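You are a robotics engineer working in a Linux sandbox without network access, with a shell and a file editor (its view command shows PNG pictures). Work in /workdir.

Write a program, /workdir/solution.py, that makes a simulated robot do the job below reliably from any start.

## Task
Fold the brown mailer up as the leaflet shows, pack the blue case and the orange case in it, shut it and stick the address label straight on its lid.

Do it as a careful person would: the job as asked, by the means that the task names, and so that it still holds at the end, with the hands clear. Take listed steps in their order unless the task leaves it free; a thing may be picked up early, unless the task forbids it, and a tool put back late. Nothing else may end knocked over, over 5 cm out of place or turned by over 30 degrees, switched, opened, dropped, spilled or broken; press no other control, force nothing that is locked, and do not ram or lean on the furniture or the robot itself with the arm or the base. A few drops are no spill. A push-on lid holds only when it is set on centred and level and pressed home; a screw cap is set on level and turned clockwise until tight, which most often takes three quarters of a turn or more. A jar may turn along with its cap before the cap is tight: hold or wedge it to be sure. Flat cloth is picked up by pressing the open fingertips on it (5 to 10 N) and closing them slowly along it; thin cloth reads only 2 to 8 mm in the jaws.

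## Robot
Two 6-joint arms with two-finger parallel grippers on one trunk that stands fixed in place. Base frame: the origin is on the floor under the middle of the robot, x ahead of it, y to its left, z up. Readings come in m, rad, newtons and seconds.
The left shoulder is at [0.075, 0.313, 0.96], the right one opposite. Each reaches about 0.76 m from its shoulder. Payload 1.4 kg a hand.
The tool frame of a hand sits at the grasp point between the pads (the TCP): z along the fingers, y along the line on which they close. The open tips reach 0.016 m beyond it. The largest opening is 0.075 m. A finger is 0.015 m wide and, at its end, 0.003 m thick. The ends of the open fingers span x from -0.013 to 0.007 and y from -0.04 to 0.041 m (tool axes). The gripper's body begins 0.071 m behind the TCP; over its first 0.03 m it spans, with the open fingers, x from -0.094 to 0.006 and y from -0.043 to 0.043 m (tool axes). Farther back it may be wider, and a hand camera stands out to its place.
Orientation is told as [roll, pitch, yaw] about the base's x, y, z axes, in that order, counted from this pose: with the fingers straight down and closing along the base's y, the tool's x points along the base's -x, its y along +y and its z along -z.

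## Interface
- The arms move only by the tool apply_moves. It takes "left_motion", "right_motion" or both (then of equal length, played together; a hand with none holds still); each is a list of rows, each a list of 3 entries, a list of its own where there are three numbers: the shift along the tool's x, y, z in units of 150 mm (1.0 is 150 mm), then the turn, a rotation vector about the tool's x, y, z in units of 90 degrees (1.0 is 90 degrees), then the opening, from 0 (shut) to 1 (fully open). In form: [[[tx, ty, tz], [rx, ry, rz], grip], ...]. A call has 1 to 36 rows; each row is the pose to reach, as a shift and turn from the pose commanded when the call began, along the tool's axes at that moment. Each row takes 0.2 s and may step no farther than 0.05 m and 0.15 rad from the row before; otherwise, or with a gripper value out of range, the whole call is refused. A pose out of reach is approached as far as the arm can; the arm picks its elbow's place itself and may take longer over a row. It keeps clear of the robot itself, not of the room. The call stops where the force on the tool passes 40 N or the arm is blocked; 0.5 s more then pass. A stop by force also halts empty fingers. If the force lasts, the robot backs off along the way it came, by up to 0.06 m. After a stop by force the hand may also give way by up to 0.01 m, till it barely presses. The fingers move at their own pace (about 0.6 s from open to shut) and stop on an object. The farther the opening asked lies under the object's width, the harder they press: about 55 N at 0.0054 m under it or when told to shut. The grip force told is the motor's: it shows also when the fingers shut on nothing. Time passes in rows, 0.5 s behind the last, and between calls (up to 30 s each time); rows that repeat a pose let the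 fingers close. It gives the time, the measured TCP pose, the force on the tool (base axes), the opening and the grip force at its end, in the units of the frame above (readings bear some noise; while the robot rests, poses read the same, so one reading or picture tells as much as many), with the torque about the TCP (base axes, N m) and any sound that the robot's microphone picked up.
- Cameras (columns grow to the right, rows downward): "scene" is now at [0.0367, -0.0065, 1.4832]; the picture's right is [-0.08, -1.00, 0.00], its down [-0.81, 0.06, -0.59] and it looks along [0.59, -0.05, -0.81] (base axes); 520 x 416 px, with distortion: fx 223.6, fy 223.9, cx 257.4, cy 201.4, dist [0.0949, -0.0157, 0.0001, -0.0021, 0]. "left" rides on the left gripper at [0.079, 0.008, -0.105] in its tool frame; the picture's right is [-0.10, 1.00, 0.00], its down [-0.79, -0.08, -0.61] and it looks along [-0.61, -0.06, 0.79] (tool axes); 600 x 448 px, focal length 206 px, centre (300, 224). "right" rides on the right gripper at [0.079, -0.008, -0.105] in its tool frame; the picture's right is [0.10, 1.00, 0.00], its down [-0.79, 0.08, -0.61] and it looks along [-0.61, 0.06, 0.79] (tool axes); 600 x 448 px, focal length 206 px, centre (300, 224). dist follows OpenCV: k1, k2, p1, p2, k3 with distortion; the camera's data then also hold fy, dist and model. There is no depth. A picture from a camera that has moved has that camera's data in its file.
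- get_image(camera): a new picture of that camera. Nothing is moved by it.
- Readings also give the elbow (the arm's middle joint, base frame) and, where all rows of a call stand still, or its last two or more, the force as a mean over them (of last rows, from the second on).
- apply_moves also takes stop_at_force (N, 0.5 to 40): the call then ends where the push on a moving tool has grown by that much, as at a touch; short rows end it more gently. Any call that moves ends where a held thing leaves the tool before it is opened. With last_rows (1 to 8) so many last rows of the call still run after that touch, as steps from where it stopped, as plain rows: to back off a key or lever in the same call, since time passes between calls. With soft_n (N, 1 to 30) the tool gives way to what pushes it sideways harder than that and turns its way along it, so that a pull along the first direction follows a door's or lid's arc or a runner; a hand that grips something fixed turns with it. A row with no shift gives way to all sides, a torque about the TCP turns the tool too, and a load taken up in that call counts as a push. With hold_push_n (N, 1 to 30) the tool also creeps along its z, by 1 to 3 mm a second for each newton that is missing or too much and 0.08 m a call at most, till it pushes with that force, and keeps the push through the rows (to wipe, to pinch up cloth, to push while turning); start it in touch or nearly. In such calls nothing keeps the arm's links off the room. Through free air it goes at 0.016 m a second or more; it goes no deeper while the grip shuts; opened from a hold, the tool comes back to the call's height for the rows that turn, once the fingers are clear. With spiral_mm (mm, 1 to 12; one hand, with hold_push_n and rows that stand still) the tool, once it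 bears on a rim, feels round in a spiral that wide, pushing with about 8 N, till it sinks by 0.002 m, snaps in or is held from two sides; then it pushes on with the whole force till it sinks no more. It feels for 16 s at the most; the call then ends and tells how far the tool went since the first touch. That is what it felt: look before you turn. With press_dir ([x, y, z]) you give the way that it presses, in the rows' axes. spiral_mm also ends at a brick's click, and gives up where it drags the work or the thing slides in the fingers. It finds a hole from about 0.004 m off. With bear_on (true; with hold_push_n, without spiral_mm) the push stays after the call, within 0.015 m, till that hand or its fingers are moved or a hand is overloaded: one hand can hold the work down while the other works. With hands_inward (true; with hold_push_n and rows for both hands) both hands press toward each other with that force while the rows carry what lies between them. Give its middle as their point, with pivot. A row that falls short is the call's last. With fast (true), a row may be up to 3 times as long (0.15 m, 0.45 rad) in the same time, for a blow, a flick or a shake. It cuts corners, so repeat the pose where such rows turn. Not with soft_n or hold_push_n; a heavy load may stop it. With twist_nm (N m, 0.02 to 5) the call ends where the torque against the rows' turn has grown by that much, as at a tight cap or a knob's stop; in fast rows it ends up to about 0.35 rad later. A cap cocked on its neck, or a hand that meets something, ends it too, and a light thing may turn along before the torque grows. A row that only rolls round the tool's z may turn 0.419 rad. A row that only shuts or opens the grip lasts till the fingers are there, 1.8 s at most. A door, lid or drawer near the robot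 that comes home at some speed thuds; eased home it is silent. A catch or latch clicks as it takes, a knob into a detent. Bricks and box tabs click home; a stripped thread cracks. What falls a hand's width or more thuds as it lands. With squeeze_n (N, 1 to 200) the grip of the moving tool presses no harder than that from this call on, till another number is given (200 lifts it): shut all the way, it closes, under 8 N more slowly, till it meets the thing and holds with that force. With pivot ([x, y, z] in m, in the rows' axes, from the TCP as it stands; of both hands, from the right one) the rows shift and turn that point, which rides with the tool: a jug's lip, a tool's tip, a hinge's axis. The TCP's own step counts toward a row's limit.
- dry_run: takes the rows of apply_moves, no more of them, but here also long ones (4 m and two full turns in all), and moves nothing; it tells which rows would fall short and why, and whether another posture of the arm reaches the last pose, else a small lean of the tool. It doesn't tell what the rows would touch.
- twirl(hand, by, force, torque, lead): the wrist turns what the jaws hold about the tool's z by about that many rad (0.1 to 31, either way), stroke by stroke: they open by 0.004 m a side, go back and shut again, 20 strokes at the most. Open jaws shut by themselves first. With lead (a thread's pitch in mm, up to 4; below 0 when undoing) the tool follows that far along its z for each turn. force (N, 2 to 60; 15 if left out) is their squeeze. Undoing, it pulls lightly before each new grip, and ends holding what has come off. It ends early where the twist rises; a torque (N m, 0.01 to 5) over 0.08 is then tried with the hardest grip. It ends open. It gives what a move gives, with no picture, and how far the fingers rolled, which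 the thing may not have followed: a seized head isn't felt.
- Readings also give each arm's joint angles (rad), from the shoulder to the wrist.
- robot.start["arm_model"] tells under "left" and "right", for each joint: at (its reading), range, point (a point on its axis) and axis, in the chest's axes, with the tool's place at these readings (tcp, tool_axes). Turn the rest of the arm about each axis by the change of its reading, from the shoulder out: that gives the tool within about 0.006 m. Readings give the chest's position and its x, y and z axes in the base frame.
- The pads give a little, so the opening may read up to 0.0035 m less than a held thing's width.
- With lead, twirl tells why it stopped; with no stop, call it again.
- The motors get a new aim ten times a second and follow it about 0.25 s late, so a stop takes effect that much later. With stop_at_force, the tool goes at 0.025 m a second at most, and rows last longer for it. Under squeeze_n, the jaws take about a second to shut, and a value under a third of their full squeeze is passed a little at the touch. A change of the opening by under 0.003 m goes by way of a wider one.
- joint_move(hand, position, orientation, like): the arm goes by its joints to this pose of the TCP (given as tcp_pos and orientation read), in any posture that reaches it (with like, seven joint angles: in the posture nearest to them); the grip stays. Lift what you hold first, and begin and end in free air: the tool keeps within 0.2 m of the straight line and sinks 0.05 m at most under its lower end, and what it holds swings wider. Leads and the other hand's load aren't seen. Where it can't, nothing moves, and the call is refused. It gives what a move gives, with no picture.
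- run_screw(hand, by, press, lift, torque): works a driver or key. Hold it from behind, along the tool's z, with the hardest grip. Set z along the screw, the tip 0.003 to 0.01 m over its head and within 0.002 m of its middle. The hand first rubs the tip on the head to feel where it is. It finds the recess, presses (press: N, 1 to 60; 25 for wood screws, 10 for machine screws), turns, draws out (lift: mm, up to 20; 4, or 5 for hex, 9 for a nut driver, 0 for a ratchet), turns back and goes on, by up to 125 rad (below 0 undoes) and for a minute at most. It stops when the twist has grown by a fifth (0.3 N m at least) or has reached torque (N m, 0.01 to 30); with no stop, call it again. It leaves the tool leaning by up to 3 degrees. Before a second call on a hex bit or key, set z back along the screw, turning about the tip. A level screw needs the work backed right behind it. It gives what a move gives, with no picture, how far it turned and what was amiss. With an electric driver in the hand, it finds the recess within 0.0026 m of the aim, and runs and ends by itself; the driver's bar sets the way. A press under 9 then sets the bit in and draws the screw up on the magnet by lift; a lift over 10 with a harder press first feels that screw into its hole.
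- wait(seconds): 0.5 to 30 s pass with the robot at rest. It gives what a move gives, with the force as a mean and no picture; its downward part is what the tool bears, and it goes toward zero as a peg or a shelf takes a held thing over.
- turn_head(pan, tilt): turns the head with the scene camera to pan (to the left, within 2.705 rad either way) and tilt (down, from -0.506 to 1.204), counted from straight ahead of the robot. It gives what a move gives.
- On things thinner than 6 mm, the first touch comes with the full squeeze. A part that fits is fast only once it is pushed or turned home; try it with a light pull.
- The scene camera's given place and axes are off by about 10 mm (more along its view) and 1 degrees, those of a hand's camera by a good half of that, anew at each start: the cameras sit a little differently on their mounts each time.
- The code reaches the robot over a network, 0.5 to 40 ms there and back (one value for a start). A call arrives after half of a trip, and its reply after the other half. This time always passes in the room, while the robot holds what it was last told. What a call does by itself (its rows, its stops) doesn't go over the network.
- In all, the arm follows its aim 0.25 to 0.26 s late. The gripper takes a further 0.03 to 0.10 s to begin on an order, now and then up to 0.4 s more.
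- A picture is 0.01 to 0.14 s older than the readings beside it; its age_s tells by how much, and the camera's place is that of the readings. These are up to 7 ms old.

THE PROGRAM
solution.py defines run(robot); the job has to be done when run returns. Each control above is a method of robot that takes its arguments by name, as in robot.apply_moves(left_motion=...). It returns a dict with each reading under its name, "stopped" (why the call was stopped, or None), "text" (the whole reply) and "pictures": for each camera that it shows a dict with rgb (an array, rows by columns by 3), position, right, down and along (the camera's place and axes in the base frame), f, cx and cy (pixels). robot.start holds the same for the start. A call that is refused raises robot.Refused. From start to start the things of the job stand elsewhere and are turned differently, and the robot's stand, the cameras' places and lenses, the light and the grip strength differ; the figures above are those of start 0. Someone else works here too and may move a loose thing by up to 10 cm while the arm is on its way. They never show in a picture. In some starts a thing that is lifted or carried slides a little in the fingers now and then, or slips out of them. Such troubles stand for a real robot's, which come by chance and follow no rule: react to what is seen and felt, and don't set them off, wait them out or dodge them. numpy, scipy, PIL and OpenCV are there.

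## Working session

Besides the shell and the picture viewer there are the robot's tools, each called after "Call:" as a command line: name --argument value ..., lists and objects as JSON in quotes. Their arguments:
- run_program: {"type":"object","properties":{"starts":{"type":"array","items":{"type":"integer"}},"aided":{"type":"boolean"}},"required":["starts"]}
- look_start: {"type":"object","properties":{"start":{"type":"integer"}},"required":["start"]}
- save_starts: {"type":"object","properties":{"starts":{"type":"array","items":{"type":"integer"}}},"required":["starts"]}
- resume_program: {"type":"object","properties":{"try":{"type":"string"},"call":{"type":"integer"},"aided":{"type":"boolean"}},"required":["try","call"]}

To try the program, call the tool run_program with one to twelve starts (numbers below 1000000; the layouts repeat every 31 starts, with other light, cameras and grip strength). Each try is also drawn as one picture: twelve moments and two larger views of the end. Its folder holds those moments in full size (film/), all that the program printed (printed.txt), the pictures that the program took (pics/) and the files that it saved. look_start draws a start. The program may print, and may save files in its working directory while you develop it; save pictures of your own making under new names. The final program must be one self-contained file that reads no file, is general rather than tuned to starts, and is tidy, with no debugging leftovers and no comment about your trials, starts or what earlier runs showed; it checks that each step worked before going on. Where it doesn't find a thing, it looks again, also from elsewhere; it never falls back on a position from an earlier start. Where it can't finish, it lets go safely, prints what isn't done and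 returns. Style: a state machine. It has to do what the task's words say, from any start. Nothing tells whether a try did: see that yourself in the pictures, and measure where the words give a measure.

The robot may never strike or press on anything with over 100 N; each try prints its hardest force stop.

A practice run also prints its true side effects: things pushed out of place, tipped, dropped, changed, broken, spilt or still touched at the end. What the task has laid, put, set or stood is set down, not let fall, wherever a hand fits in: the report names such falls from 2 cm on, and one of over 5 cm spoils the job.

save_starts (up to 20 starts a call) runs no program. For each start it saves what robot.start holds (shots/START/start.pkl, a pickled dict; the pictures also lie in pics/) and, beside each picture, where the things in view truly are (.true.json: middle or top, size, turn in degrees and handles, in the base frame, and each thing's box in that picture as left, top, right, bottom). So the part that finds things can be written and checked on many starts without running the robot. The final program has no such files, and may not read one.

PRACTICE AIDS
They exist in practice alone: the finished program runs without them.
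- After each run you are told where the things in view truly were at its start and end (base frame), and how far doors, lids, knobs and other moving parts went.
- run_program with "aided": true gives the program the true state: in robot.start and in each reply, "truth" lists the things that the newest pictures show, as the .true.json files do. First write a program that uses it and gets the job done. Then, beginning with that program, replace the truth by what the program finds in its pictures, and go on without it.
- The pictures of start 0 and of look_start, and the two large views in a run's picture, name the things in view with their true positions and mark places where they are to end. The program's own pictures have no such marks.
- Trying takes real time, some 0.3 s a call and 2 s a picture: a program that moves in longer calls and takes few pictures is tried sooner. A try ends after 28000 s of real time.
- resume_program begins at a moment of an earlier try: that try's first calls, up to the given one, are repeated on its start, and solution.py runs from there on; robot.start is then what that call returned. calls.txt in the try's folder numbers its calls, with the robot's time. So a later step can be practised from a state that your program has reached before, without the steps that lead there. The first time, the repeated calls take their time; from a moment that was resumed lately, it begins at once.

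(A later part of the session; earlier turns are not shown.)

```bash
cd /workdir; cat src/f_cell.py src/g_poses.py
```

```text
# ---------------------------------------------------------------- the robot at its table

CASES = ("blue", "orange")
FINGER_ENDS = np.array([[0.005, -0.039, TIP], [0.005, 0.039, TIP]])
SHIFT_PER_WRIST_OFFSET = np.array([0.19, 0, -0.04])
LOOSE = {"x": 0.006, "y": 0.006, "yaw": 3}
ADRIFT = {"x": 0.008, "y": 0.008, "z": 0.012, "yaw": 2, "roll": 3, "pitch": 3}


def lean(tilt, toward):
    """The way that the fingers point when the wrist leans by some degrees toward an azimuth."""
    return rot_z(toward * DEG) @ rot_y(tilt * DEG) @ -EZ


def leanings(tilts, step=20):
    """Tool axes of many kinds, each with how far it leans."""
    return [(tilt, aim(lean(tilt, toward), rot_z(camera * DEG)[:, 0])) for tilt in tilts
            for toward in (range(0, 360, step) if tilt else [0]) for camera in range(0, 360, step)]


def camera_of(picture):
    return np.array(picture["position"], float), np.array([picture["right"], picture["down"], picture["along"]], float).T


class Cell(Rig):
    """The robot together with what it knows of the things on its table."""

    def __init__(self, robot):
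        super().__init__(robot)
        self.mailer = self.bench = self.feeder = self.label = self.scene_camera = None
        self.cases, self.warmth, self.lens = {}, {}, {}
        for hand in HANDS:
            (p, R), (at, axes) = self[hand].read, camera_of(robot.start["pictures"][hand])
            self.lens[hand] = R.T @ (at - p), R.T @ axes

    # ------------------------------------------------------------ going places

    def obstacles(self, but=()):
        things = self.cases | {"feeder": self.feeder, "bench": self.bench}
        return {name: thing for name, thing in things.items() if thing is not None and name not in but}

    def space(self, hand, mailer=None, other=None, but=()):
        return Space(self[hand], self.obstacles(but), None if "mailer" in but else mailer or self.mailer,
                     None if "other arm" in but else other or self[OTHER[hand]].now)

    def run(self, hand, *ways, **options):
        """Lead one hand through waypoints that nothing should stop it on."""
        self.run_both({hand: list(ways)}, **options)

    def run_both(self, paths, **options):
        if not self.move(paths, **options):
            raise Trouble("a move was stopped: %s" % (self.reply["stopped"] or "out of reach"))

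    def go(self, hand, way, margin=0.02, **space):
        """Take a hand to a waypoint through free air."""
        self.run(hand, *self.space(hand, **space).route(self[hand].goal, way, margin), step=0.045, turn=0.14)

    def park(self, *hands):
        for hand in hands or HANDS:
            if np.linalg.norm(self[hand].goal.p - PARK[hand].p) > 0.01:
                self.go(hand, PARK[hand])

    # ------------------------------------------------------------ looking

    def camera_at(self, hand, p, R):
        """Where a hand's camera is when its tool is at a pose."""
        arm, (at, axes) = self[hand], self.lens[hand]
        return p + R @ (arm.mount_p + arm.mount_R @ at), R @ arm.mount_R @ axes

    def look(self, camera="scene"):
        reply = self.robot.get_image(camera=camera)
        picture = reply["pictures"][camera]
        if camera == "scene":
            p, R = self.scene_camera or camera_of(picture)
        else:
            p, R = self.camera_at(camera, *self[camera].pose)
        view = View(picture, p, R, self.warmth.get(camera), np.vstack([arm_balls(h, self[h].now) for h in HANDS]))
        if view.warmth is None:
            view.warmth = self.warmth[camera] = table_warmth(view)
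        dev_view(self, camera, view, reply)  #DEV
        return view

    def find_blank(self, view, free):
        """Look for the flat blank anywhere on the table."""
        rough, _ = search(view, Mailer(x=0.42), view.evidence("card"), range(0, 360, 6), (0.15, 0.7), (-0.35, 0.4), step=0.005)
        return Fit(rough, [view], free)

    def find_case(self, name, view, x=(0.15, 0.78), y=(-0.35, 0.55)):
        start = Case(x=np.mean(x), y=np.mean(y))
        rough, filled = search(view, start, view.evidence(name), range(0, 180, 12), x, y, height=0.012, step=0.003)
        fit = Fit(rough, [view], {"x": 0.004, "y": 0.004, "yaw": 8}, name)
        note("case", name, "filled %.2f" % filled, fit)  #DEV
        return fit.thing if filled > 0.15 and fit.count > 12 and fit.share > 0.28 else None

    def find_label(self, view):
        """The white label on the dark feeder, from which it stands out toward the robot."""
        feeder, filled = search(view, Feeder(x=0.5, y=-0.3), view.evidence("dark"), range(0, 90, 10),
                                (self.bench.edge + 0.07, 0.78), (-0.5, 0.1), height=0.05)
        rough, bright = search(view, Label(x=feeder["x"], y=feeder["y"], z=0.075), view.evidence("bright"), range(-175, 0, 10),
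                               (feeder["x"] - 0.07, feeder["x"]), (feeder["y"] - 0.06, feeder["y"] + 0.06), height=0.075, step=0.003)
        fit = Fit(rough, [view], {"x": 0.004, "y": 0.004, "yaw": 6}, "bright")
        note("label filled %.2f %.2f" % (filled, bright), fit)  #DEV
        if filled < 0.05 or bright < 0.25 or fit.share < 0.5:
            raise Trouble("the label isn't to be seen")
        self.set_label(fit.thing)

    def set_label(self, label):
        x, y, _ = label.at(0, 48, 0)
        self.label, self.feeder = label, Feeder(x=x, y=y, yaw=label["yaw"])

    def survey(self, view):
        """Find the cases, the label with its feeder and the rest of what stands on the table."""
        for name in CASES:
            self.cases[name] = self.find_case(name, view)
        self.bench = Bench(view, [])
        self.find_label(view)
        things = [thing for thing in (self.mailer, self.feeder, self.label, *self.cases.values()) if thing]
        self.bench = Bench(view, things)

    # ------------------------------------------------------------ learning where the hands and cameras truly are

    def sighting_poses(self, hand, count):
        """Postures as different as can be from which a hand's camera sees much of the blank."""
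        space, random = self.space(hand, other=PARK[OTHER[hand]]), np.random.default_rng(1)
        rim, poses = carried(self.mailer.slabs(), *rim_of(self.mailer, 0.03)[:2]), []
        for _ in range(6000):
            tip = self.mailer.at(0, 40, 0) + random.uniform([-0.17, -0.12, 0.07], [0.12, 0.3, 0.17]) * [1, SIDE[hand], 1]
            way = at_tip(tip, aim(lean(random.uniform(0, 70), random.uniform(0, 360)), random.normal(size=3) * [1, 1, 0]), 1.0)
            at, axes = self.camera_at(hand, way.p, way.R)
            x, y, z = ((rim - at) @ axes).T
            seen = (z > 0.08) & (z < 0.4) & (abs(x) < 1.3 * z) & (y > -z) & (y < 0.25 * abs(x) - 0.1 * z)
            if seen.mean() > 0.5 and space.gap(way) > 0.04:
                poses.append(way)
                if len(poses) == 8 * count:
                    break
        if len(poses) < count:
            raise Trouble("the %s hand finds too few places to look at the blank from" % hand)
        joints = np.array([joints_for(hand, way.p, way.R) for way in poses]) * [1.5, 1, 1, 1, 1.5, 0.7]
        apart = np.linalg.norm(joints[:, None] - joints, axis=2)
        chosen, tour = [apart.sum(1).argmin()], []
        while len(chosen) < count:
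            chosen.append(apart[chosen].min(0).argmax())
        while chosen:
            tour.append(min(chosen, key=lambda k: apart[tour[-1], k] if tour else 0))
            chosen.remove(tour[-1])
        return [poses[k] for k in tour]

    def sight_blank(self, view):
        """The pose of a view's camera in the blank's own frame, or None if the blank isn't well seen."""
        m = self.mailer
        rough, _ = search(view, m, view.evidence("card"), range(-9, 10, 3), (m["x"] - 0.08, m["x"] + 0.08),
                          (m["y"] - 0.08, m["y"] + 0.08), step=0.005)
        for start in (m, rough):
            fit = Fit(start, [view], ADRIFT)
            fit = Fit(fit.thing, [view], {name: size / 2 for name, size in ADRIFT.items()})
            if fit.count > 90 and fit.share > 0.8:
                return fit.thing.own(view.p) / 1000, fit.thing.R.T @ view.R

    def calibrate(self, count=11):
        """Work out the errors of the joints and of the cameras' mounts from many pictures of the flat blank."""
        shots, tips = [], {h: [] for h in HANDS}
        first = self.sight_blank(self.look())
        for hand in HANDS:
            for way in self.sighting_poses(hand, count):
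                self.go(hand, way, margin=0.035)
                view = self.look(hand)
                shots.append([hand, sagged(hand, joints_for(hand, *self[hand].read)), view, None])
                ends = fingertips(view.rgb)
                if ends is not None:
                    tips[hand].append((ends - view.centre) / view.focal)
            self.park(hand)
        last = self.sight_blank(self.look())
        if not first or not last or np.linalg.norm(first[0] - last[0]) > 0.012:
            raise Trouble("the blank didn't lie still while it was looked at")
        for _ in range(3):
            for shot in shots:
                hand, q, view, sighting = shot
                view.p, view.R = self.camera_by_joints(hand, q)
                shot[3] = sighting or self.sight_blank(view)
            self.solve_errors([(hand, q, *sighting) for hand, q, _, sighting in shots if sighting], tips)
            if all(shot[3] for shot in shots):
                break
        note("sightings", [sum(1 for shot in shots if shot[0] == h and shot[3]) for h in HANDS], [len(tips[h]) for h in HANDS])  #DEV
        if any(not tips[h] or sum(1 for shot in shots if shot[0] == h and shot[3]) < 6 for h in HANDS):
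            raise Trouble("the hands' cameras saw too little")
        self.scene_camera = self.mailer.at(*last[0] * 1000), self.mailer.R @ last[1]

    def camera_by_joints(self, hand, q):
        p, R = chain(hand, q + self[hand].offsets)[:2]
        return self.camera_at(hand, p + self[hand].shift, R)

    def solve_errors(self, sightings, tips):
        """Fit the blank's place and each arm's joint offsets, shift and camera mount to the sightings and the fingertips."""
        def adopt(values):
            for arm, v in zip(self.arms.values(), values[3:].reshape(2, 15)):
                arm.offsets, arm.shift = v[:6], v[6:9] + v[3] * SHIFT_PER_WRIST_OFFSET
                arm.mount_p, arm.mount_R = v[9:12], rot(v[12:])
            self.mailer = self.mailer.but(x=values[0], y=values[1], yaw=values[2])

        def misses(values):
            adopt(values)
            out = [(values - usual) / spread]
            for hand, q, at, axes in sightings:
                p, R = self.camera_by_joints(hand, q)
                turn = rotvec(R @ (self.mailer.R @ axes).T)
                out += [(p - self.mailer.at(*at * 1000) + np.cross(turn, -EZ * at[2])) / 0.001, turn / (0.3 * DEG)]
            for hand in HANDS:
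                if tips[hand]:
                    p, R = self.camera_at(hand, np.zeros(3), np.eye(3))
                    ends = (FINGER_ENDS - p) @ R
                    out.append((ends[:, :2] / ends[:, 2:] - np.median(tips[hand], 0)).ravel() / 0.0015)
            return np.concatenate(out)

        usual = np.r_[self.mailer["x"], self.mailer["y"], self.mailer["yaw"], np.tile(np.r_[USUAL_OFFSETS, USUAL_SHIFT, np.zeros(6)], 2)]
        spread = np.r_[0.03, 0.03, 3, np.tile([0.008, 0.008, 0.012, 0.05, 0.03, 0.04] + [0.004] * 3 + [0.008] * 3 + [0.012] * 3, 2)]
        solution = least_squares(misses, usual, x_scale=spread, loss="soft_l1", f_scale=1.5, max_nfev=20)
        adopt(solution.x)
        note("solved rms %.2f" % np.sqrt(np.mean(solution.fun ** 2)), *[(np.degrees(a.offsets), a.shift * 1e3) for a in self.arms.values()])  #DEV
        for arm in self.arms.values():
            arm.goal = Way(*arm.pose, arm.goal.grip)


# ---------------------------------------------------------------- waypoints on the mailer (degrees and millimetres)

FRONT_GRASP = (42, 19, 33)
SIDE_SWING = {"left": 25, "right": 28}


def heading(azimuth, rise, swing=0, camera=1):
    """Tool axes with one pad above the other: the wrist lies toward an azimuth, raised, then swung toward the camera's side."""
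    return rot_z(azimuth * DEG) @ aim(lean(90 - rise, 0), EY * camera) @ rot_y(-swing * DEG)


def across(hand, forward, outward):
    """Tool axes with the jaws across the front and back of the box, leaning to its front and to the hand's own side."""
    s = -SIDE[hand]
    return rot_x(forward * DEG) @ rot_y(s * outward * DEG) @ aim(-EZ, s * EX)


def astride(hand, outward, forward):
    """Tool axes with the jaws across a side wall, leaning to the hand's own side and to the front."""
    return rot_y(-SIDE[hand] * outward * DEG) @ rot_x(forward * DEG) @ aim(-EZ, -EY)


def finger_toward(R, way):
    return np.sign(R[:, 1] @ way)


def turned(way, point, vector, shift=(0, 0, 0)):
    Q = rot(vector)
    return Way(point + Q @ (way.p - point) + shift, Q @ way.R, way.grip, way.push)


def side_folds(hand, outer, rolled):
    """The folds of a side: its outer wall, and the two creases that roll the inner wall over it."""
    return {hand + " outer": outer, hand + " top": rolled / 2, hand + " inner": rolled / 2}


def side_done(hand):
    return side_folds(hand, 90, 180) | {hand + " front ear": 89, hand + " back ear": 89, "back": 83}


def end_way(m, lift, r, tilt, grip, above=0, inward=0, up=0, down=0):
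    """The left hand's lower fingertip at the end of the flat left side, which is lifted by an angle."""
    along, normal = rot_y(lift * DEG) @ -EX, rot_y(lift * DEG) @ EZ
    R = m.R @ heading(180, 90 - tilt)
    return at_tip(m.at(*[-FLOOR_X, -24, 1.5] + along * r + normal * above), R, grip, finger_toward(R, -EZ),
                  m.way(*normal * up - along * inward - EZ * down))


def lifted_way(m):
    """The left hand holding the end of the left side so high that the front wall stands out into the air."""
    return at_tip(m.at(-187, -20, 100), m.R @ rot_x(-22 * DEG) @ heading(180, 5), push=(0, 0, 0.3))


def hanging(m):
    """The blank as it hangs from that hand, with its flap on the table."""
    x, y, _ = m.at(-4, 0, 0)
    return m.but(x=x, y=y, propped=1, roll=2, pitch=-20)


def handover_way(m, lifted, grip):
    """The right hand round the front wall of the hanging blank."""
    x, r, swing = FRONT_GRASP
    return at_tip(lifted.on("front", x, -FLOOR_Y - r)[0], m.R @ heading(-95, 27, swing + 2), grip)


def front_way(m, grasp, push=(0, 0)):
    """The right hand on the front wall, wherever the folds put that. The push is to the back and up."""
    x, r, swing = grasp
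    point, Q = m.on("front", x, -FLOOR_Y - r)
    return at_tip(point, Q @ heading(-90, 0, swing), push=m.way(0, *push))


def spun(m, to, t):
    """The mailer part of the way to another place, turning about the middle of its back crease."""
    return m.placed((0, FLOOR_Y), m.at(0, FLOOR_Y, 0) * (1 - t) + to.at(0, FLOOR_Y, 0) * t, m["yaw"] + (to["yaw"] - m["yaw"]) * t)


def side_way(m, hand, outer, rolled, tilt, r=38, y=-8, off=6, above=0, grip=0, press=0, pull=(0, 0)):
    """A fingertip on the outside of a side's inner wall, r from its crease. The pull is outward and up."""
    s = -SIDE[hand]
    point, Q = m.but(side_folds(hand, outer, rolled)).on(hand + " inner", s * (145 + r), y, -off)
    R = m.R @ astride(hand, tilt, SIDE_SWING[hand])
    return at_tip(point + EZ * above / 1000, R, grip, finger_toward(R, m.R @ rot_y(s * tilt * DEG) @ EX * -s),
                  Q[:, 2] * press + m.way(s * pull[0], 0, pull[1]))


def side_grip(m, hand, grip=0, down=0):
    """The jaws round a finished side wall."""
    return at_tip(m.at(-SIDE[hand] * 80, 0, 14), m.R @ astride(hand, 0, 25), grip, push=-EZ * down)


def case_grip(case, grip):
    """The jaws round a case, leaning along it so that they can go down into the box with it."""
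    return at_tip(case.at(0, 0, 8), case.R @ astride("left", 0, 25), grip)


def flap_grip(m, hand, tilt, r, grip, push=(0, 0)):
    """The jaws round the tuck flap, r from its crease. The push is to the back and up."""
    return at_tip(m.on("flap", -SIDE[hand] * 25, FLAP_Y + r)[0], m.R @ across(hand, tilt, 30), grip, push=m.way(0, *push))


def flap_press(m, tilt, grip, off=2, press=0, down=0):
    """The left hand's front fingertip on the outside of the tuck flap."""
    point, Q = m.on("flap", -12, FLAP_Y + 37, -off)
    R = m.R @ across("left", tilt, 35)
    return at_tip(point, R, grip, finger_toward(R, m.way(0, -1, 0)), Q[:, 2] * press - EZ * down)


def flap_span(m, tilt, r, down, forward=0):
    """The left hand's front fingertip on the tuck flap and its other one on the lid, which keeps the flap bent."""
    point, (crease, Q) = m.on("flap", -12, FLAP_Y + r, 0)[0], m.on("lid", -12, FLAP_Y, 0)
    R = m.R @ across("left", tilt, 35)
    front = finger_toward(R, m.way(0, -1, 0))
    gap = (crease - point) @ Q[:, 2] / (-front * R[:, 1] @ Q[:, 2])
    return at_tip(point, R, gap / OPENING, front, m.way(0, -forward, -down))


def lid_press(m, off=0, press=0):
    """The right hand's closed fingertips on the lid."""
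    point, Q = m.on("lid", 45, LID_Y + 75, -off)
    return at_tip(point, m.R @ across("right", 0, 40), push=Q[:, 2] * press)


def label_way(thing, x, y, z, grip, rise=25, down=0):
    """The right hand as it holds the label, in the label's own frame or in the box's."""
    return at_tip(thing.at(x, y, z), thing.R @ heading(-90, rise), grip, push=-EZ * down)


def wipe_way(m, x, y, z, down=0):
    return at_tip(m.at(x, y, z), m.R @ aim(lean(30, 160), -EX), push=-EZ * down)
```

```bash
cd /workdir; cat src/h_layout.py src/i_skills.py
```

```text
# ---------------------------------------------------------------- choosing where on the table each piece of work is done

WALLS_UP = {"front": 90, "back": 75}
BOXED = side_done("left") | side_done("right") | {"front": 82}
WINGS_IN = {"left wing": 95, "right wing": 95}
SHUT = BOXED | WINGS_IN | {"front": 88, "back": 90, "lid": 90, "flap": 90}
LABEL_X = 18
BLANK_MIDDLE = np.array([0.0, 40.0])


def scoop_scenes(m):
    for r, tilt in ((123, 10), (124, 42), (98, 62)):
        yield m, {"left": end_way(m, 0, r, tilt, 0.3, above=-1)}


def handover_scenes(m):
    way = handover_way(m, hanging(m), 0.9)
    yield hanging(m), {"left": lifted_way(m), "right": way}
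    yield hanging(m), {"left": lifted_way(m).back(0.04, 0.6), "right": way.back(0.06)}


def raising_scenes(m):
    for plate, front in ((20, 8), (50, 3), (84, 2)):
        yield m.but(plate=plate, front=front), {"right": front_way(m.but(plate=plate, front=front), FRONT_GRASP)}


def creasing_scenes(m):
    for plate in (84, 115, 148):
        yield m.but(plate=plate), {"right": front_way(m.but(plate=plate), FRONT_GRASP)}
    for turn in (25, 50):
        yield spun(m, m.but(yaw=m["yaw"] + turn), 1).but(plate=80), {}


def side_scenes(m, hand):
    m = m.but(WALLS_UP | (side_done("left") if hand == "right" else {}))
    holder = {"right": front_way(m, FRONT_GRASP)} if hand == "left" else {"left": side_grip(m, "left")}
    yield m, holder | {hand: side_way(m, hand, 0, 0, 60, r=78, above=20)}
    for outer, rolled, tilt, grip in ((50, 0, 42, 0), (92, 30, 5, 0), (92, 95, 0, 0.8), (92, 180, 0, 0.2)):
        yield m.but(side_folds(hand, outer, rolled)), {hand: side_way(m, hand, outer, rolled, tilt, grip=grip)}
    if hand == "left":
        yield m.but(front=8, plate=40), {"right": front_way(m.but(front=8, plate=40), FRONT_GRASP)}


def closing_scenes(m):
    m = m.but(BOXED)
    for hand in HANDS:
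        yield m, {hand: flap_grip(m.but(flap=10), hand, 25, 14, 0.8).back(0.05)}
    yield m, {"right": flap_grip(m.but(lid=-24, flap=118), "right", 85, 12, 0)}
    yield m, {"left": flap_press(m.but(flap=60), 5, 1, off=25)}
    yield m, {"left": flap_span(m.but(back=90, lid=73, flap=104), 20, 26, 0), "right": lid_press(m.but(lid=84))}
    for x in (-30, 30):
        yield m, {"left": case_grip(Case(x=m.at(x, 0, 0)[0], y=m.at(x, 0, 0)[1], yaw=m["yaw"]), 0.7)}
    yield m, {"right": label_way(m, LABEL_X, -40, 68, 0.16), "left": wipe_way(m, LABEL_X, 30, 58)}


# For each piece of work: where the mailer best lies for it (x, y, yaw), and some moments of it.
STATIONS = {
    "scoop": ((0.43, 0.08, -70), scoop_scenes),
    "handover": ((0.445, 0.11, -58), handover_scenes),
    "raising": ((0.425, 0.08, -66), raising_scenes),
    "creasing": ((0.385, 0.153, -150), creasing_scenes),
    "left": ((0.432, 0.05, -78), lambda m: side_scenes(m, "left")),
    "right": ((0.44, 0.12, -85), lambda m: side_scenes(m, "right")),
    "closing": ((0.4, 0.06, -90), closing_scenes)}


def rim_points(thing, step=0.02):
    slabs = thing.slabs()
    corners = [outline @ R.T + t for R, t, outline, _ in slabs]
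    return np.vstack(corners + [carried(slabs, *rim_of(thing, step)[:2])])


BLANK_RIM = rim_points(Mailer(), 0.03) - [0, 0, TABLE]


def blank_between(a, b, t):
    """The flat blank part of the way between two places, turning about its middle."""
    return a.placed(BLANK_MIDDLE, a.at(*BLANK_MIDDLE, 0) * (1 - t) + b.at(*BLANK_MIDDLE, 0) * t, a["yaw"] + (b["yaw"] - a["yaw"]) * t)


def strokes_between(a, b):
    """The places at which the strokes end that slide the blank from one place to another."""
    n = max(abs(b["yaw"] - a["yaw"]) / 52, np.linalg.norm(b.at(*BLANK_MIDDLE, 0) - a.at(*BLANK_MIDDLE, 0)) / 0.17)
    return [blank_between(a, b, k / np.ceil(n)) for k in range(1, int(np.ceil(n)) + 1)] if n > 0.02 else []


def swept(places):
    """The blank's rim all along its way through some places."""
    steps = [blank_between(a, b, t) for a, b in zip(places, places[1:]) for t in (0.2, 0.4, 0.6, 0.8, 1)]
    return [BLANK_RIM @ m.R.T + m.middle for m in steps]


class Layout(Cell):
    """The robot with a plan of its table."""

    def __init__(self, robot):
        super().__init__(robot)
        self.stations = {}

    def scene_gaps(self, scenes, but=()):
        """The room that the mailer and the arms have in some scenes: to other things, to the joints' stops and on the table."""
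        things = self.obstacles(but)
        for m, ways in scenes:
            for hand, way in ways.items():
                yield 0.012 + 0.15 * self[hand].joint_margin(way) if self[hand].joint_margin(way) > 0 else self[hand].joint_margin(way)
                yield Space(self[hand], things).gap(way, ("table", "joints"))
                if way.tip[2] < TABLE + 0.012 and hand == "left":
                    yield way.tip[0] - self.bench.edge
            rim = rim_points(m, 0.04)
            yield min(thing.distance(rim).min() for thing in things.values())
            yield min(m.at(x, -FLOOR_Y, 0)[0] for x in (-FLOOR_X, FLOOR_X)) - self.bench.edge + 0.025 + m.middle[2] - TABLE + m["plate"]

    def choose_station(self, name, but=()):
        (x, y, yaw), scenes = STATIONS[name]
        options = [(0.06 * np.hypot(dx, 0.6 * dy) + 1.5e-4 * abs(turn), Mailer(x=x + dx, y=y + dy, yaw=yaw + turn))
                   for dx in np.arange(-0.04, 0.081, 0.01) for dy in np.arange(-0.06, 0.141, 0.02) for turn in range(-15, 16, 5)]
        self.stations[name], room = best_of(options, lambda m: self.scene_gaps(scenes(m), but), 0.022)
        note("station", name, self.stations[name], "room %.0f" % (room * 1000))  #DEV

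    def slide_path(self, but=()):
        """The places through which the blank slides to the first station in few strokes and clear of everything."""
        start, goal, things = self.mailer, self.stations["scoop"], self.obstacles(but).values()
        options, short = [], wrap(goal["yaw"] - start["yaw"], 360)
        for turn in (short, short - 360 * np.sign(short)) if abs(short) > 120 else (short,):
            end = goal.but(yaw=start["yaw"] + turn)
            stops = [[]] + [[start.placed(BLANK_MIDDLE, (x, y), start["yaw"] + turn * t) for t in shares]
                            for x in np.arange(0.37, 0.55, 0.035) for y in np.arange(-0.04, 0.22, 0.035) for shares in ((0.2,), (0.5,), (0, 1))]
            for places in ([start, *between, end] for between in stops):
                path = [start] + [m for a, b in zip(places, places[1:]) for m in strokes_between(a, b)]
                length = sum(np.linalg.norm(b.at(*BLANK_MIDDLE, 0) - a.at(*BLANK_MIDDLE, 0)) for a, b in zip(path, path[1:]))
                options.append((0.003 * len(path) + 0.02 * length, path))

        def gaps(path):
            yield min(m.at(*BLANK_MIDDLE, 0)[0] for m in path[1:] or path) - self.bench.edge - 0.05
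            for k, rim in enumerate(swept(path)):
                yield min(thing.distance(rim).min() for thing in things) + (0.008 if k == 0 else 0)

        path, room = best_of(options, gaps, 0.02)
        note("slide path", *path[1:], "room %.0f" % (room * 1000))  #DEV
        return path

    def work_balls(self):
        """Balls that fill what the mailer and the hands will sweep near the table."""
        parts = [np.c_[rim, np.zeros(len(rim))] for rim in swept(self.slide_path(but=CASES))]
        for name, (_, scenes) in STATIONS.items():
            for m, ways in scenes(self.stations[name]):
                rim = rim_points(m)
                parts += [np.c_[rim, np.zeros(len(rim))]] + [arm_balls(hand, way) for hand, way in ways.items()]
        balls = np.vstack(parts)
        return balls[balls[:, 2] - balls[:, 3] < TABLE + 0.05]

    def case_room(self, name, case, mailer):
        """The room that the left hand has for taking up a case from the end that it leans to."""
        space = self.space("left", mailer, but=(name, "other arm"))
        ways = [case_grip(case, 0.9).but(EZ * up) for up in (0, 0.05)]
        flat = [panel for panel, (R, t) in space.frames.items() if R[2, 2] > 0.99 and t[2] < TABLE + 0.004]
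        return min(space.gap(way, ["table"] + flat) for way in ways)

    def parking_place(self, name, balls):
        """A place for a case that is out of the way, and from which it can be packed later."""
        case, box, rim = self.cases[name], self.stations["closing"].but(BOXED), rim_points(self.mailer)
        others = self.obstacles([name]).values()
        options = [(0.01 * np.hypot(x - case["x"], y - case["y"]) + 3e-5 * abs(yaw + 90), Case(x=x, y=y, yaw=yaw))
                   for x in np.arange(self.bench.edge + 0.04, 0.68, 0.015) for y in np.arange(0.1, 0.56, 0.015) for yaw in (-150, -120, -90, -60, -35)]

        def gaps(place):
            yield (place.distance(balls[:, :3]) - balls[:, 3]).min()
            yield place.distance(rim).min()
            corners = rim_points(place)
            yield min(thing.distance(corners - EZ * 0.006).min() for thing in others) + 0.005
            yield corners[:, 0].min() - self.bench.edge + 0.015
            yield self.case_room(name, place, box) + 0.008
            yield self.case_room(name, place, self.mailer) + 0.008

        place, room = best_of(options, gaps, 0.025)
        note("parking", name, place, "room %.0f" % (room * 1000))  #DEV
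        return place, room


# ---------------------------------------------------------------- small skills that the steps share

class Moved(Trouble):
    """A thing isn't where it was a moment ago."""


def apart(a, b):
    """About how far the rim of a thing is from where it was."""
    return np.linalg.norm(a.middle - b.middle) + 0.1 * abs(wrap(a["yaw"] - b["yaw"], 360)) * DEG


class Skills(Layout):
    def fold(self, changes=None, **more):
        self.mailer = self.mailer.but(changes, **more)

    def measure(self, free=None, cameras=("scene",)):
        """Lay the mailer as it is believed to be onto new pictures, and keep the result if it fits them."""
        views = [self.look(camera) for camera in cameras]
        fit = Fit(self.mailer, views, LOOSE | (free or {}))
        if fit.share < 0.7:
            m = self.mailer
            rough, _ = search(views[0], m, views[0].evidence("card"), range(-40, 41, 5), (m["x"] - 0.13, m["x"] + 0.13), (m["y"] - 0.13, m["y"] + 0.13))
            fit = max(fit, Fit(rough, views, LOOSE | (free or {})), key=lambda fit: fit.count)
        dev_fit(self, fit, free, views)  #DEV
        if fit.share < 0.5 or fit.count < 25:
            raise Trouble("the mailer doesn't look as it should")
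        self.mailer = fit.thing
        return self.mailer

    def confirm(self, free=None):
        """Make sure that the mailer has stayed in its place while the hands came near."""
        before = self.mailer
        if apart(self.measure(free), before) > 0.012:
            raise Moved("the mailer has been moved")
        return self.mailer

    def best_axes(self, hand, scenes, touching, usual, tilts):
        """Axes for a closed hand whose tip is to follow some points: (mailer, point, way of the other hand) for each moment."""
        spaces = [self.space(hand, m, other) for m, _, other in scenes]

        def gaps(R):
            ways = [at_tip(point, R) for _, point, _ in scenes]
            for way in ways:
                yield 0.2 * self[hand].joint_margin(way)
            for space, way in zip(spaces, ways):
                yield min(gap + 0.014 * (name in touching) for name, gap in space.gaps(way).items())

        R, room = best_of([(0.003 * np.linalg.norm(R - usual), R) for _, R in leanings(tilts)], gaps, 0.012)
        note("axes", hand, touching[0], "room %.0f off %.0f" % (room * 1000, np.linalg.norm(rotvec(usual.T @ R)) / DEG))  #DEV
        if room < -0.004:
            raise Trouble("the %s hand has no room at the %s" % (hand, touching[0]))
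        return R

    def press_on(self, way, hand, force):
        """Come down on a waypoint gently from just above it, and bear on it."""
        self.run(hand, way.but(EZ * 0.01), way.but(EZ * 0.004), way, way.but(push=-2 * EZ), way.but(push=-force * EZ), step=0.008, ramp=3)

    def ease(self, hand):
        """Take the push off a hand; gives its waypoint."""
        way = self[hand].goal.but(push=(0, 0, 0))
        self.run(hand, way, ramp=5)
        return way

    def lift_off(self, hand, height=0.03):
        self.run(hand, self.ease(hand).but(EZ * height))

    def let_go(self, hand, grip, distance):
        way = self.ease(hand)
        self.run(hand, way.but(grip=grip), rest=1, squeeze_n=200)
        self.run(hand, way.back(distance, grip))

    def shut(self, hand, squeeze=200, way=None):
        """Close the jaws; gives the millimetres that are left between them."""
        self.run(hand, (way or self[hand].goal).but(grip=0), rest=2, squeeze_n=squeeze)
        return self[hand].gap * 1000

    def follow(self, hand, steps, limit):
        """Lead a hand through (waypoint, panel axes) pairs, adding up to a limit the force that its lag shows to be missing."""
        extra = np.zeros(3)
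        for way, Q in steps:
            self.run(hand, way.but(push=way.push + Q @ extra), step=0.015)
            extra += 0.7 * Q.T @ self[hand].stiffness(way) @ (way.tip - self[hand].tip())
            extra *= min(1, limit / np.linalg.norm(extra))

    def overbend(self, hand, panel, spot, top, force, usual, tilts, other_states=()):
        """Push a small panel round its crease with the closed fingertips, far enough for it to stay upright."""
        m = self.mailer

        def on(angle, m=m):
            return m.but({panel: angle}).on(panel, *spot, -4.5)

        angles = (-30, 0, 35, 70, 105, 135, top)
        scenes = [(state.but({panel: max(a, 0)}), on(a, state)[0], None) for state in (m, *other_states) for a in angles]
        R = self.best_axes(hand, scenes, (panel,), m.R @ usual, tilts)

        def way(angle, share=0.0):
            point, Q = on(angle)
            return at_tip(point, R, push=Q[:, 2] * force * share)

        self.go(hand, way(-33))
        self.run(hand, way(-5), way(12, 0.8), way(30, 1), step=0.012)
        self.follow(hand, [(way(a, 1), on(a)[1]) for a in (60, 90, 120, 140, top, top)], limit=2)
        self.wait(2)
        self.run(hand, way(130, 0.4), way(100), way(70), way(70).back(0.03), step=0.015)
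        self.fold({panel: 90})

    def take_side(self, hand, down=12):
        way = side_grip(self.mailer, hand, 0.45)
        self.go(hand, way.back(0.075))
        self.run(hand, way, step=0.02)
        if not 5 < self.shut(hand, 50) < 16:
            raise Trouble("the %s hand didn't get hold of the side wall" % hand)
        self.run(hand, way.but(grip=0, push=-down * EZ), ramp=5)

    def carry_box(self, to):
        """Set the box down elsewhere with the left hand, which holds its side."""
        start, end = side_grip(self.mailer, "left"), side_grip(to, "left")
        self.run("left", start, start.but(EZ * 0.012), end.but(EZ * 0.012), end, end.but(push=-4 * EZ), ramp=5, step=0.02)
        self.fold(x=to["x"], y=to["y"], yaw=to["yaw"])

    # ------------------------------------------------------------ the cases

    def spot_case(self, name):
        """Find a case with the scene camera, and failing that with the left hand's from above the table."""
        case = self.find_case(name, self.look())
        if case is None:
            self.park()
            case = self.find_case(name, self.look())
        for x, y in ((0.35, 0.3), (0.45, 0.1)):
            if case is None:
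                self.go("left", Way([x, y, 1.0], DOWN @ rot_y(-0.5), 1.0))
                case = self.find_case(name, self.look("left"))
        if case is None:
            raise Trouble("the %s case isn't to be seen" % name)
        self.cases[name] = case

    def facing(self, name, case):
        """A case named from the end at which the left hand has more room, and that room."""
        ends = [case.but(yaw=case["yaw"] + turn) for turn in (0, 180)]
        return max(((end, self.case_room(name, end, self.mailer)) for end in ends), key=lambda pair: pair[1])

    def check_case(self, name, case):
        """See from close by where a case lies exactly."""
        seen = self.find_case(name, self.look("left"), (case["x"] - 0.03, case["x"] + 0.03), (case["y"] - 0.03, case["y"] + 0.03))
        if seen:
            seen = seen.but(yaw=case["yaw"] + wrap(seen["yaw"] - case["yaw"], 180))
        if not seen or apart(seen, case) > 0.025:
            raise Moved("the %s case has been moved" % name)
        self.cases[name] = seen
        return seen

    def pull_case(self, name):
        """Draw a case that is hard to take hold of to a better place, with both fingertips on its top."""
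        case, space = self.cases[name], self.space("left", but=(name, "other arm"))
        home = np.degrees(np.arctan2(*(shoulder("left") - case.middle)[1::-1]))
        things, rim = self.obstacles([name]).values(), rim_points(self.mailer, 0.01)

        def way(place, R, up=0.0, push=(0, 0, 0)):
            return at_tip(place.at(0, 0, 17) + EZ * up, rot_z((place["yaw"] - case["yaw"]) * DEG) @ R, 0.42, push=push)

        def gaps(option):
            R, place = option
            yield space.gap(way(case, R)) - 0.002
            yield space.gap(way(case, R, 0.04)) - 0.002
            yield space.gap(way(place, R)) - 0.002
            for step in (case.toward(place, t) for t in (0.4, 0.7, 1)):
                yield min(step.distance(rim).min(), *(thing.distance(rim_points(step) - EZ * 0.006).min() for thing in things)) + 0.004
            yield place["x"] - self.bench.edge - 0.035
            yield self.facing(name, place)[1] - 0.004

        axes = [(1e-4 * tilt, aim(lean(tilt, home + side), rot_z((home + side) * DEG)[:, 0])) for tilt in (25, 40, 55) for side in (0, -30, 30)]
        places = [(0.03 * far + 5e-5 * (abs(turn) + abs(side)), case.but(x=case["x"] + far * np.cos((home + side) * DEG), y=case["y"] + far * np.sin((home + side) * DEG), yaw=case["yaw"] + turn))
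                  for far in (0.03, 0.06, 0.09, 0.13, 0.17) for side in (0, -35, 35, -70, 70) for turn in (0, -30, 30)]
        (R, place), room = best_of([(a + b, (R, place)) for a, R in axes for b, place in places], gaps, 0.01)
        note("pull", name, case, place, "room %.0f" % (room * 1000))  #DEV
        if room < -0.004:
            raise Trouble("the %s case is out of reach" % name)
        self.go("left", way(case, R, 0.04))
        seen = self.check_case(name, case)
        case, place = seen, place.but(yaw=seen["yaw"] + place["yaw"] - case["yaw"])
        self.press_on(way(case, R), "left", 6)
        drag = 2.7 * unit(place.middle - case.middle) - 6 * EZ
        self.run("left", *[way(case.toward(place, t), R, push=drag) for t in np.linspace(0, 1, 6)], step=0.015, rest=1)
        self.run("left", way(place, R, push=-6 * EZ), way(place, R), way(place, R, 0.05))
        self.cases[name] = place
        self.cases[name] = self.find_case(name, self.look("left"), (place["x"] - 0.06, place["x"] + 0.06), (place["y"] - 0.06, place["y"] + 0.06)) or place

    def take_case(self, name):
        """Close the left hand on a case; gives the case as it lies in the grip."""
        for _ in range(3):
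            case, room = self.facing(name, self.cases[name])
            if room > 0.004:
                break
            self.pull_case(name)
        self.go("left", case_grip(case, 0.9).but(EZ * 0.05))
        case = self.check_case(name, case)
        self.run("left", case_grip(case, 0.9), step=0.015)
        if not 38 < self.shut("left", 35) < 48:
            self.run("left", case_grip(case, 1.0), rest=1, squeeze_n=200)
            self.run("left", case_grip(case, 1.0).but(EZ * 0.06))
            raise Moved("the left hand missed the %s case" % name)
        del self.cases[name]
        return case

    def move_case(self, name, place):
        case = self.take_case(name)
        start, end = (case_grip(c, 0).but(EZ * 0.028) for c in (case, place))
        self.run("left", start, *self.space("left").line(start, end), step=0.03)
        self.run("left", end.but(-EZ * 0.022), case_grip(place, 0).but(push=-1.5 * EZ), step=0.01, rest=1)
        self.run("left", case_grip(place, 0.9), rest=1, squeeze_n=200)
        self.run("left", case_grip(place, 0.9).but(EZ * 0.05))
        self.cases[name] = place

    # ------------------------------------------------------------ sliding the flat blank

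    def slide_stroke(self, to, force=6):
        """Slide the blank to another place under one fingertip of each hand."""
        m = self.mailer
        spots = [(x * s, y) for s in (1, -1) for x, y in ((110, 0), (110, 30), (110, -30), (170, 0), (100, -75), (55, -75), (100, 75),
                                                          (50, 130), (50, 175), (95, 160), (40, 222), (55, 0))] + [(0, -70), (0, 222), (0, 150)]

        def way(hand, spot, t, z=3, down=0, drag=0):
            here, ahead = (blank_between(m, to, k).at(*spot, z) for k in (t, t + 0.01))
            return at_tip(here, aim(lean(20, SIDE[hand] * 135), -EX), push=down * (drag * unit(ahead - here + 1e-9) - EZ))

        def room(hand, spot):
            space, ways = self.space(hand, but=("mailer", "other arm")), [way(hand, spot, t) for t in (0, 0.5, 1)]
            return min(min(space.gap(w, ["table"]), w.tip[0] - self.bench.edge - 0.005) for w in ways)

        def spread(pair):
            return min(0.28, *((way("left", pair[0], t).p - way("right", pair[1], t).p)[1] for t in (0, 0.5, 1)))

        usable = [[spot for spot in spots if room(hand, spot) > 0.012] for hand in HANDS]
        pair = max(((a, b) for a in usable[0] for b in usable[1]), key=spread, default=None)
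        if pair is None or spread(pair) < 0.1:
            raise Trouble("the hands find no places on the blank to slide it by")
        chosen = dict(zip(HANDS, pair))
        for hand in sorted(HANDS, key=lambda h: SIDE[h] * (self[h].goal.p - way(h, chosen[h], 0).p)[1]):
            self.go(hand, way(hand, chosen[hand], 0, 35))
        m = self.confirm()
        n = int(max(np.linalg.norm(way(h, chosen[h], 1).p - way(h, chosen[h], 0).p) for h in HANDS) / 0.014) + 2
        self.run_both({h: [way(h, s, 0, 18), way(h, s, 0, 8), way(h, s, 0), way(h, s, 0, down=force)] for h, s in chosen.items()}, step=0.012)
        self.run_both({h: [way(h, s, t, down=force, drag=0.62) for t in np.linspace(0, 1, n)] for h, s in chosen.items()}, rest=1)
        self.run_both({h: [way(h, s, 1, down=force), way(h, s, 1), way(h, s, 1, 40)] for h, s in chosen.items()}, ramp=3)
        self.mailer = to
        self.measure({"x": 0.01, "y": 0.01, "yaw": 5})
```

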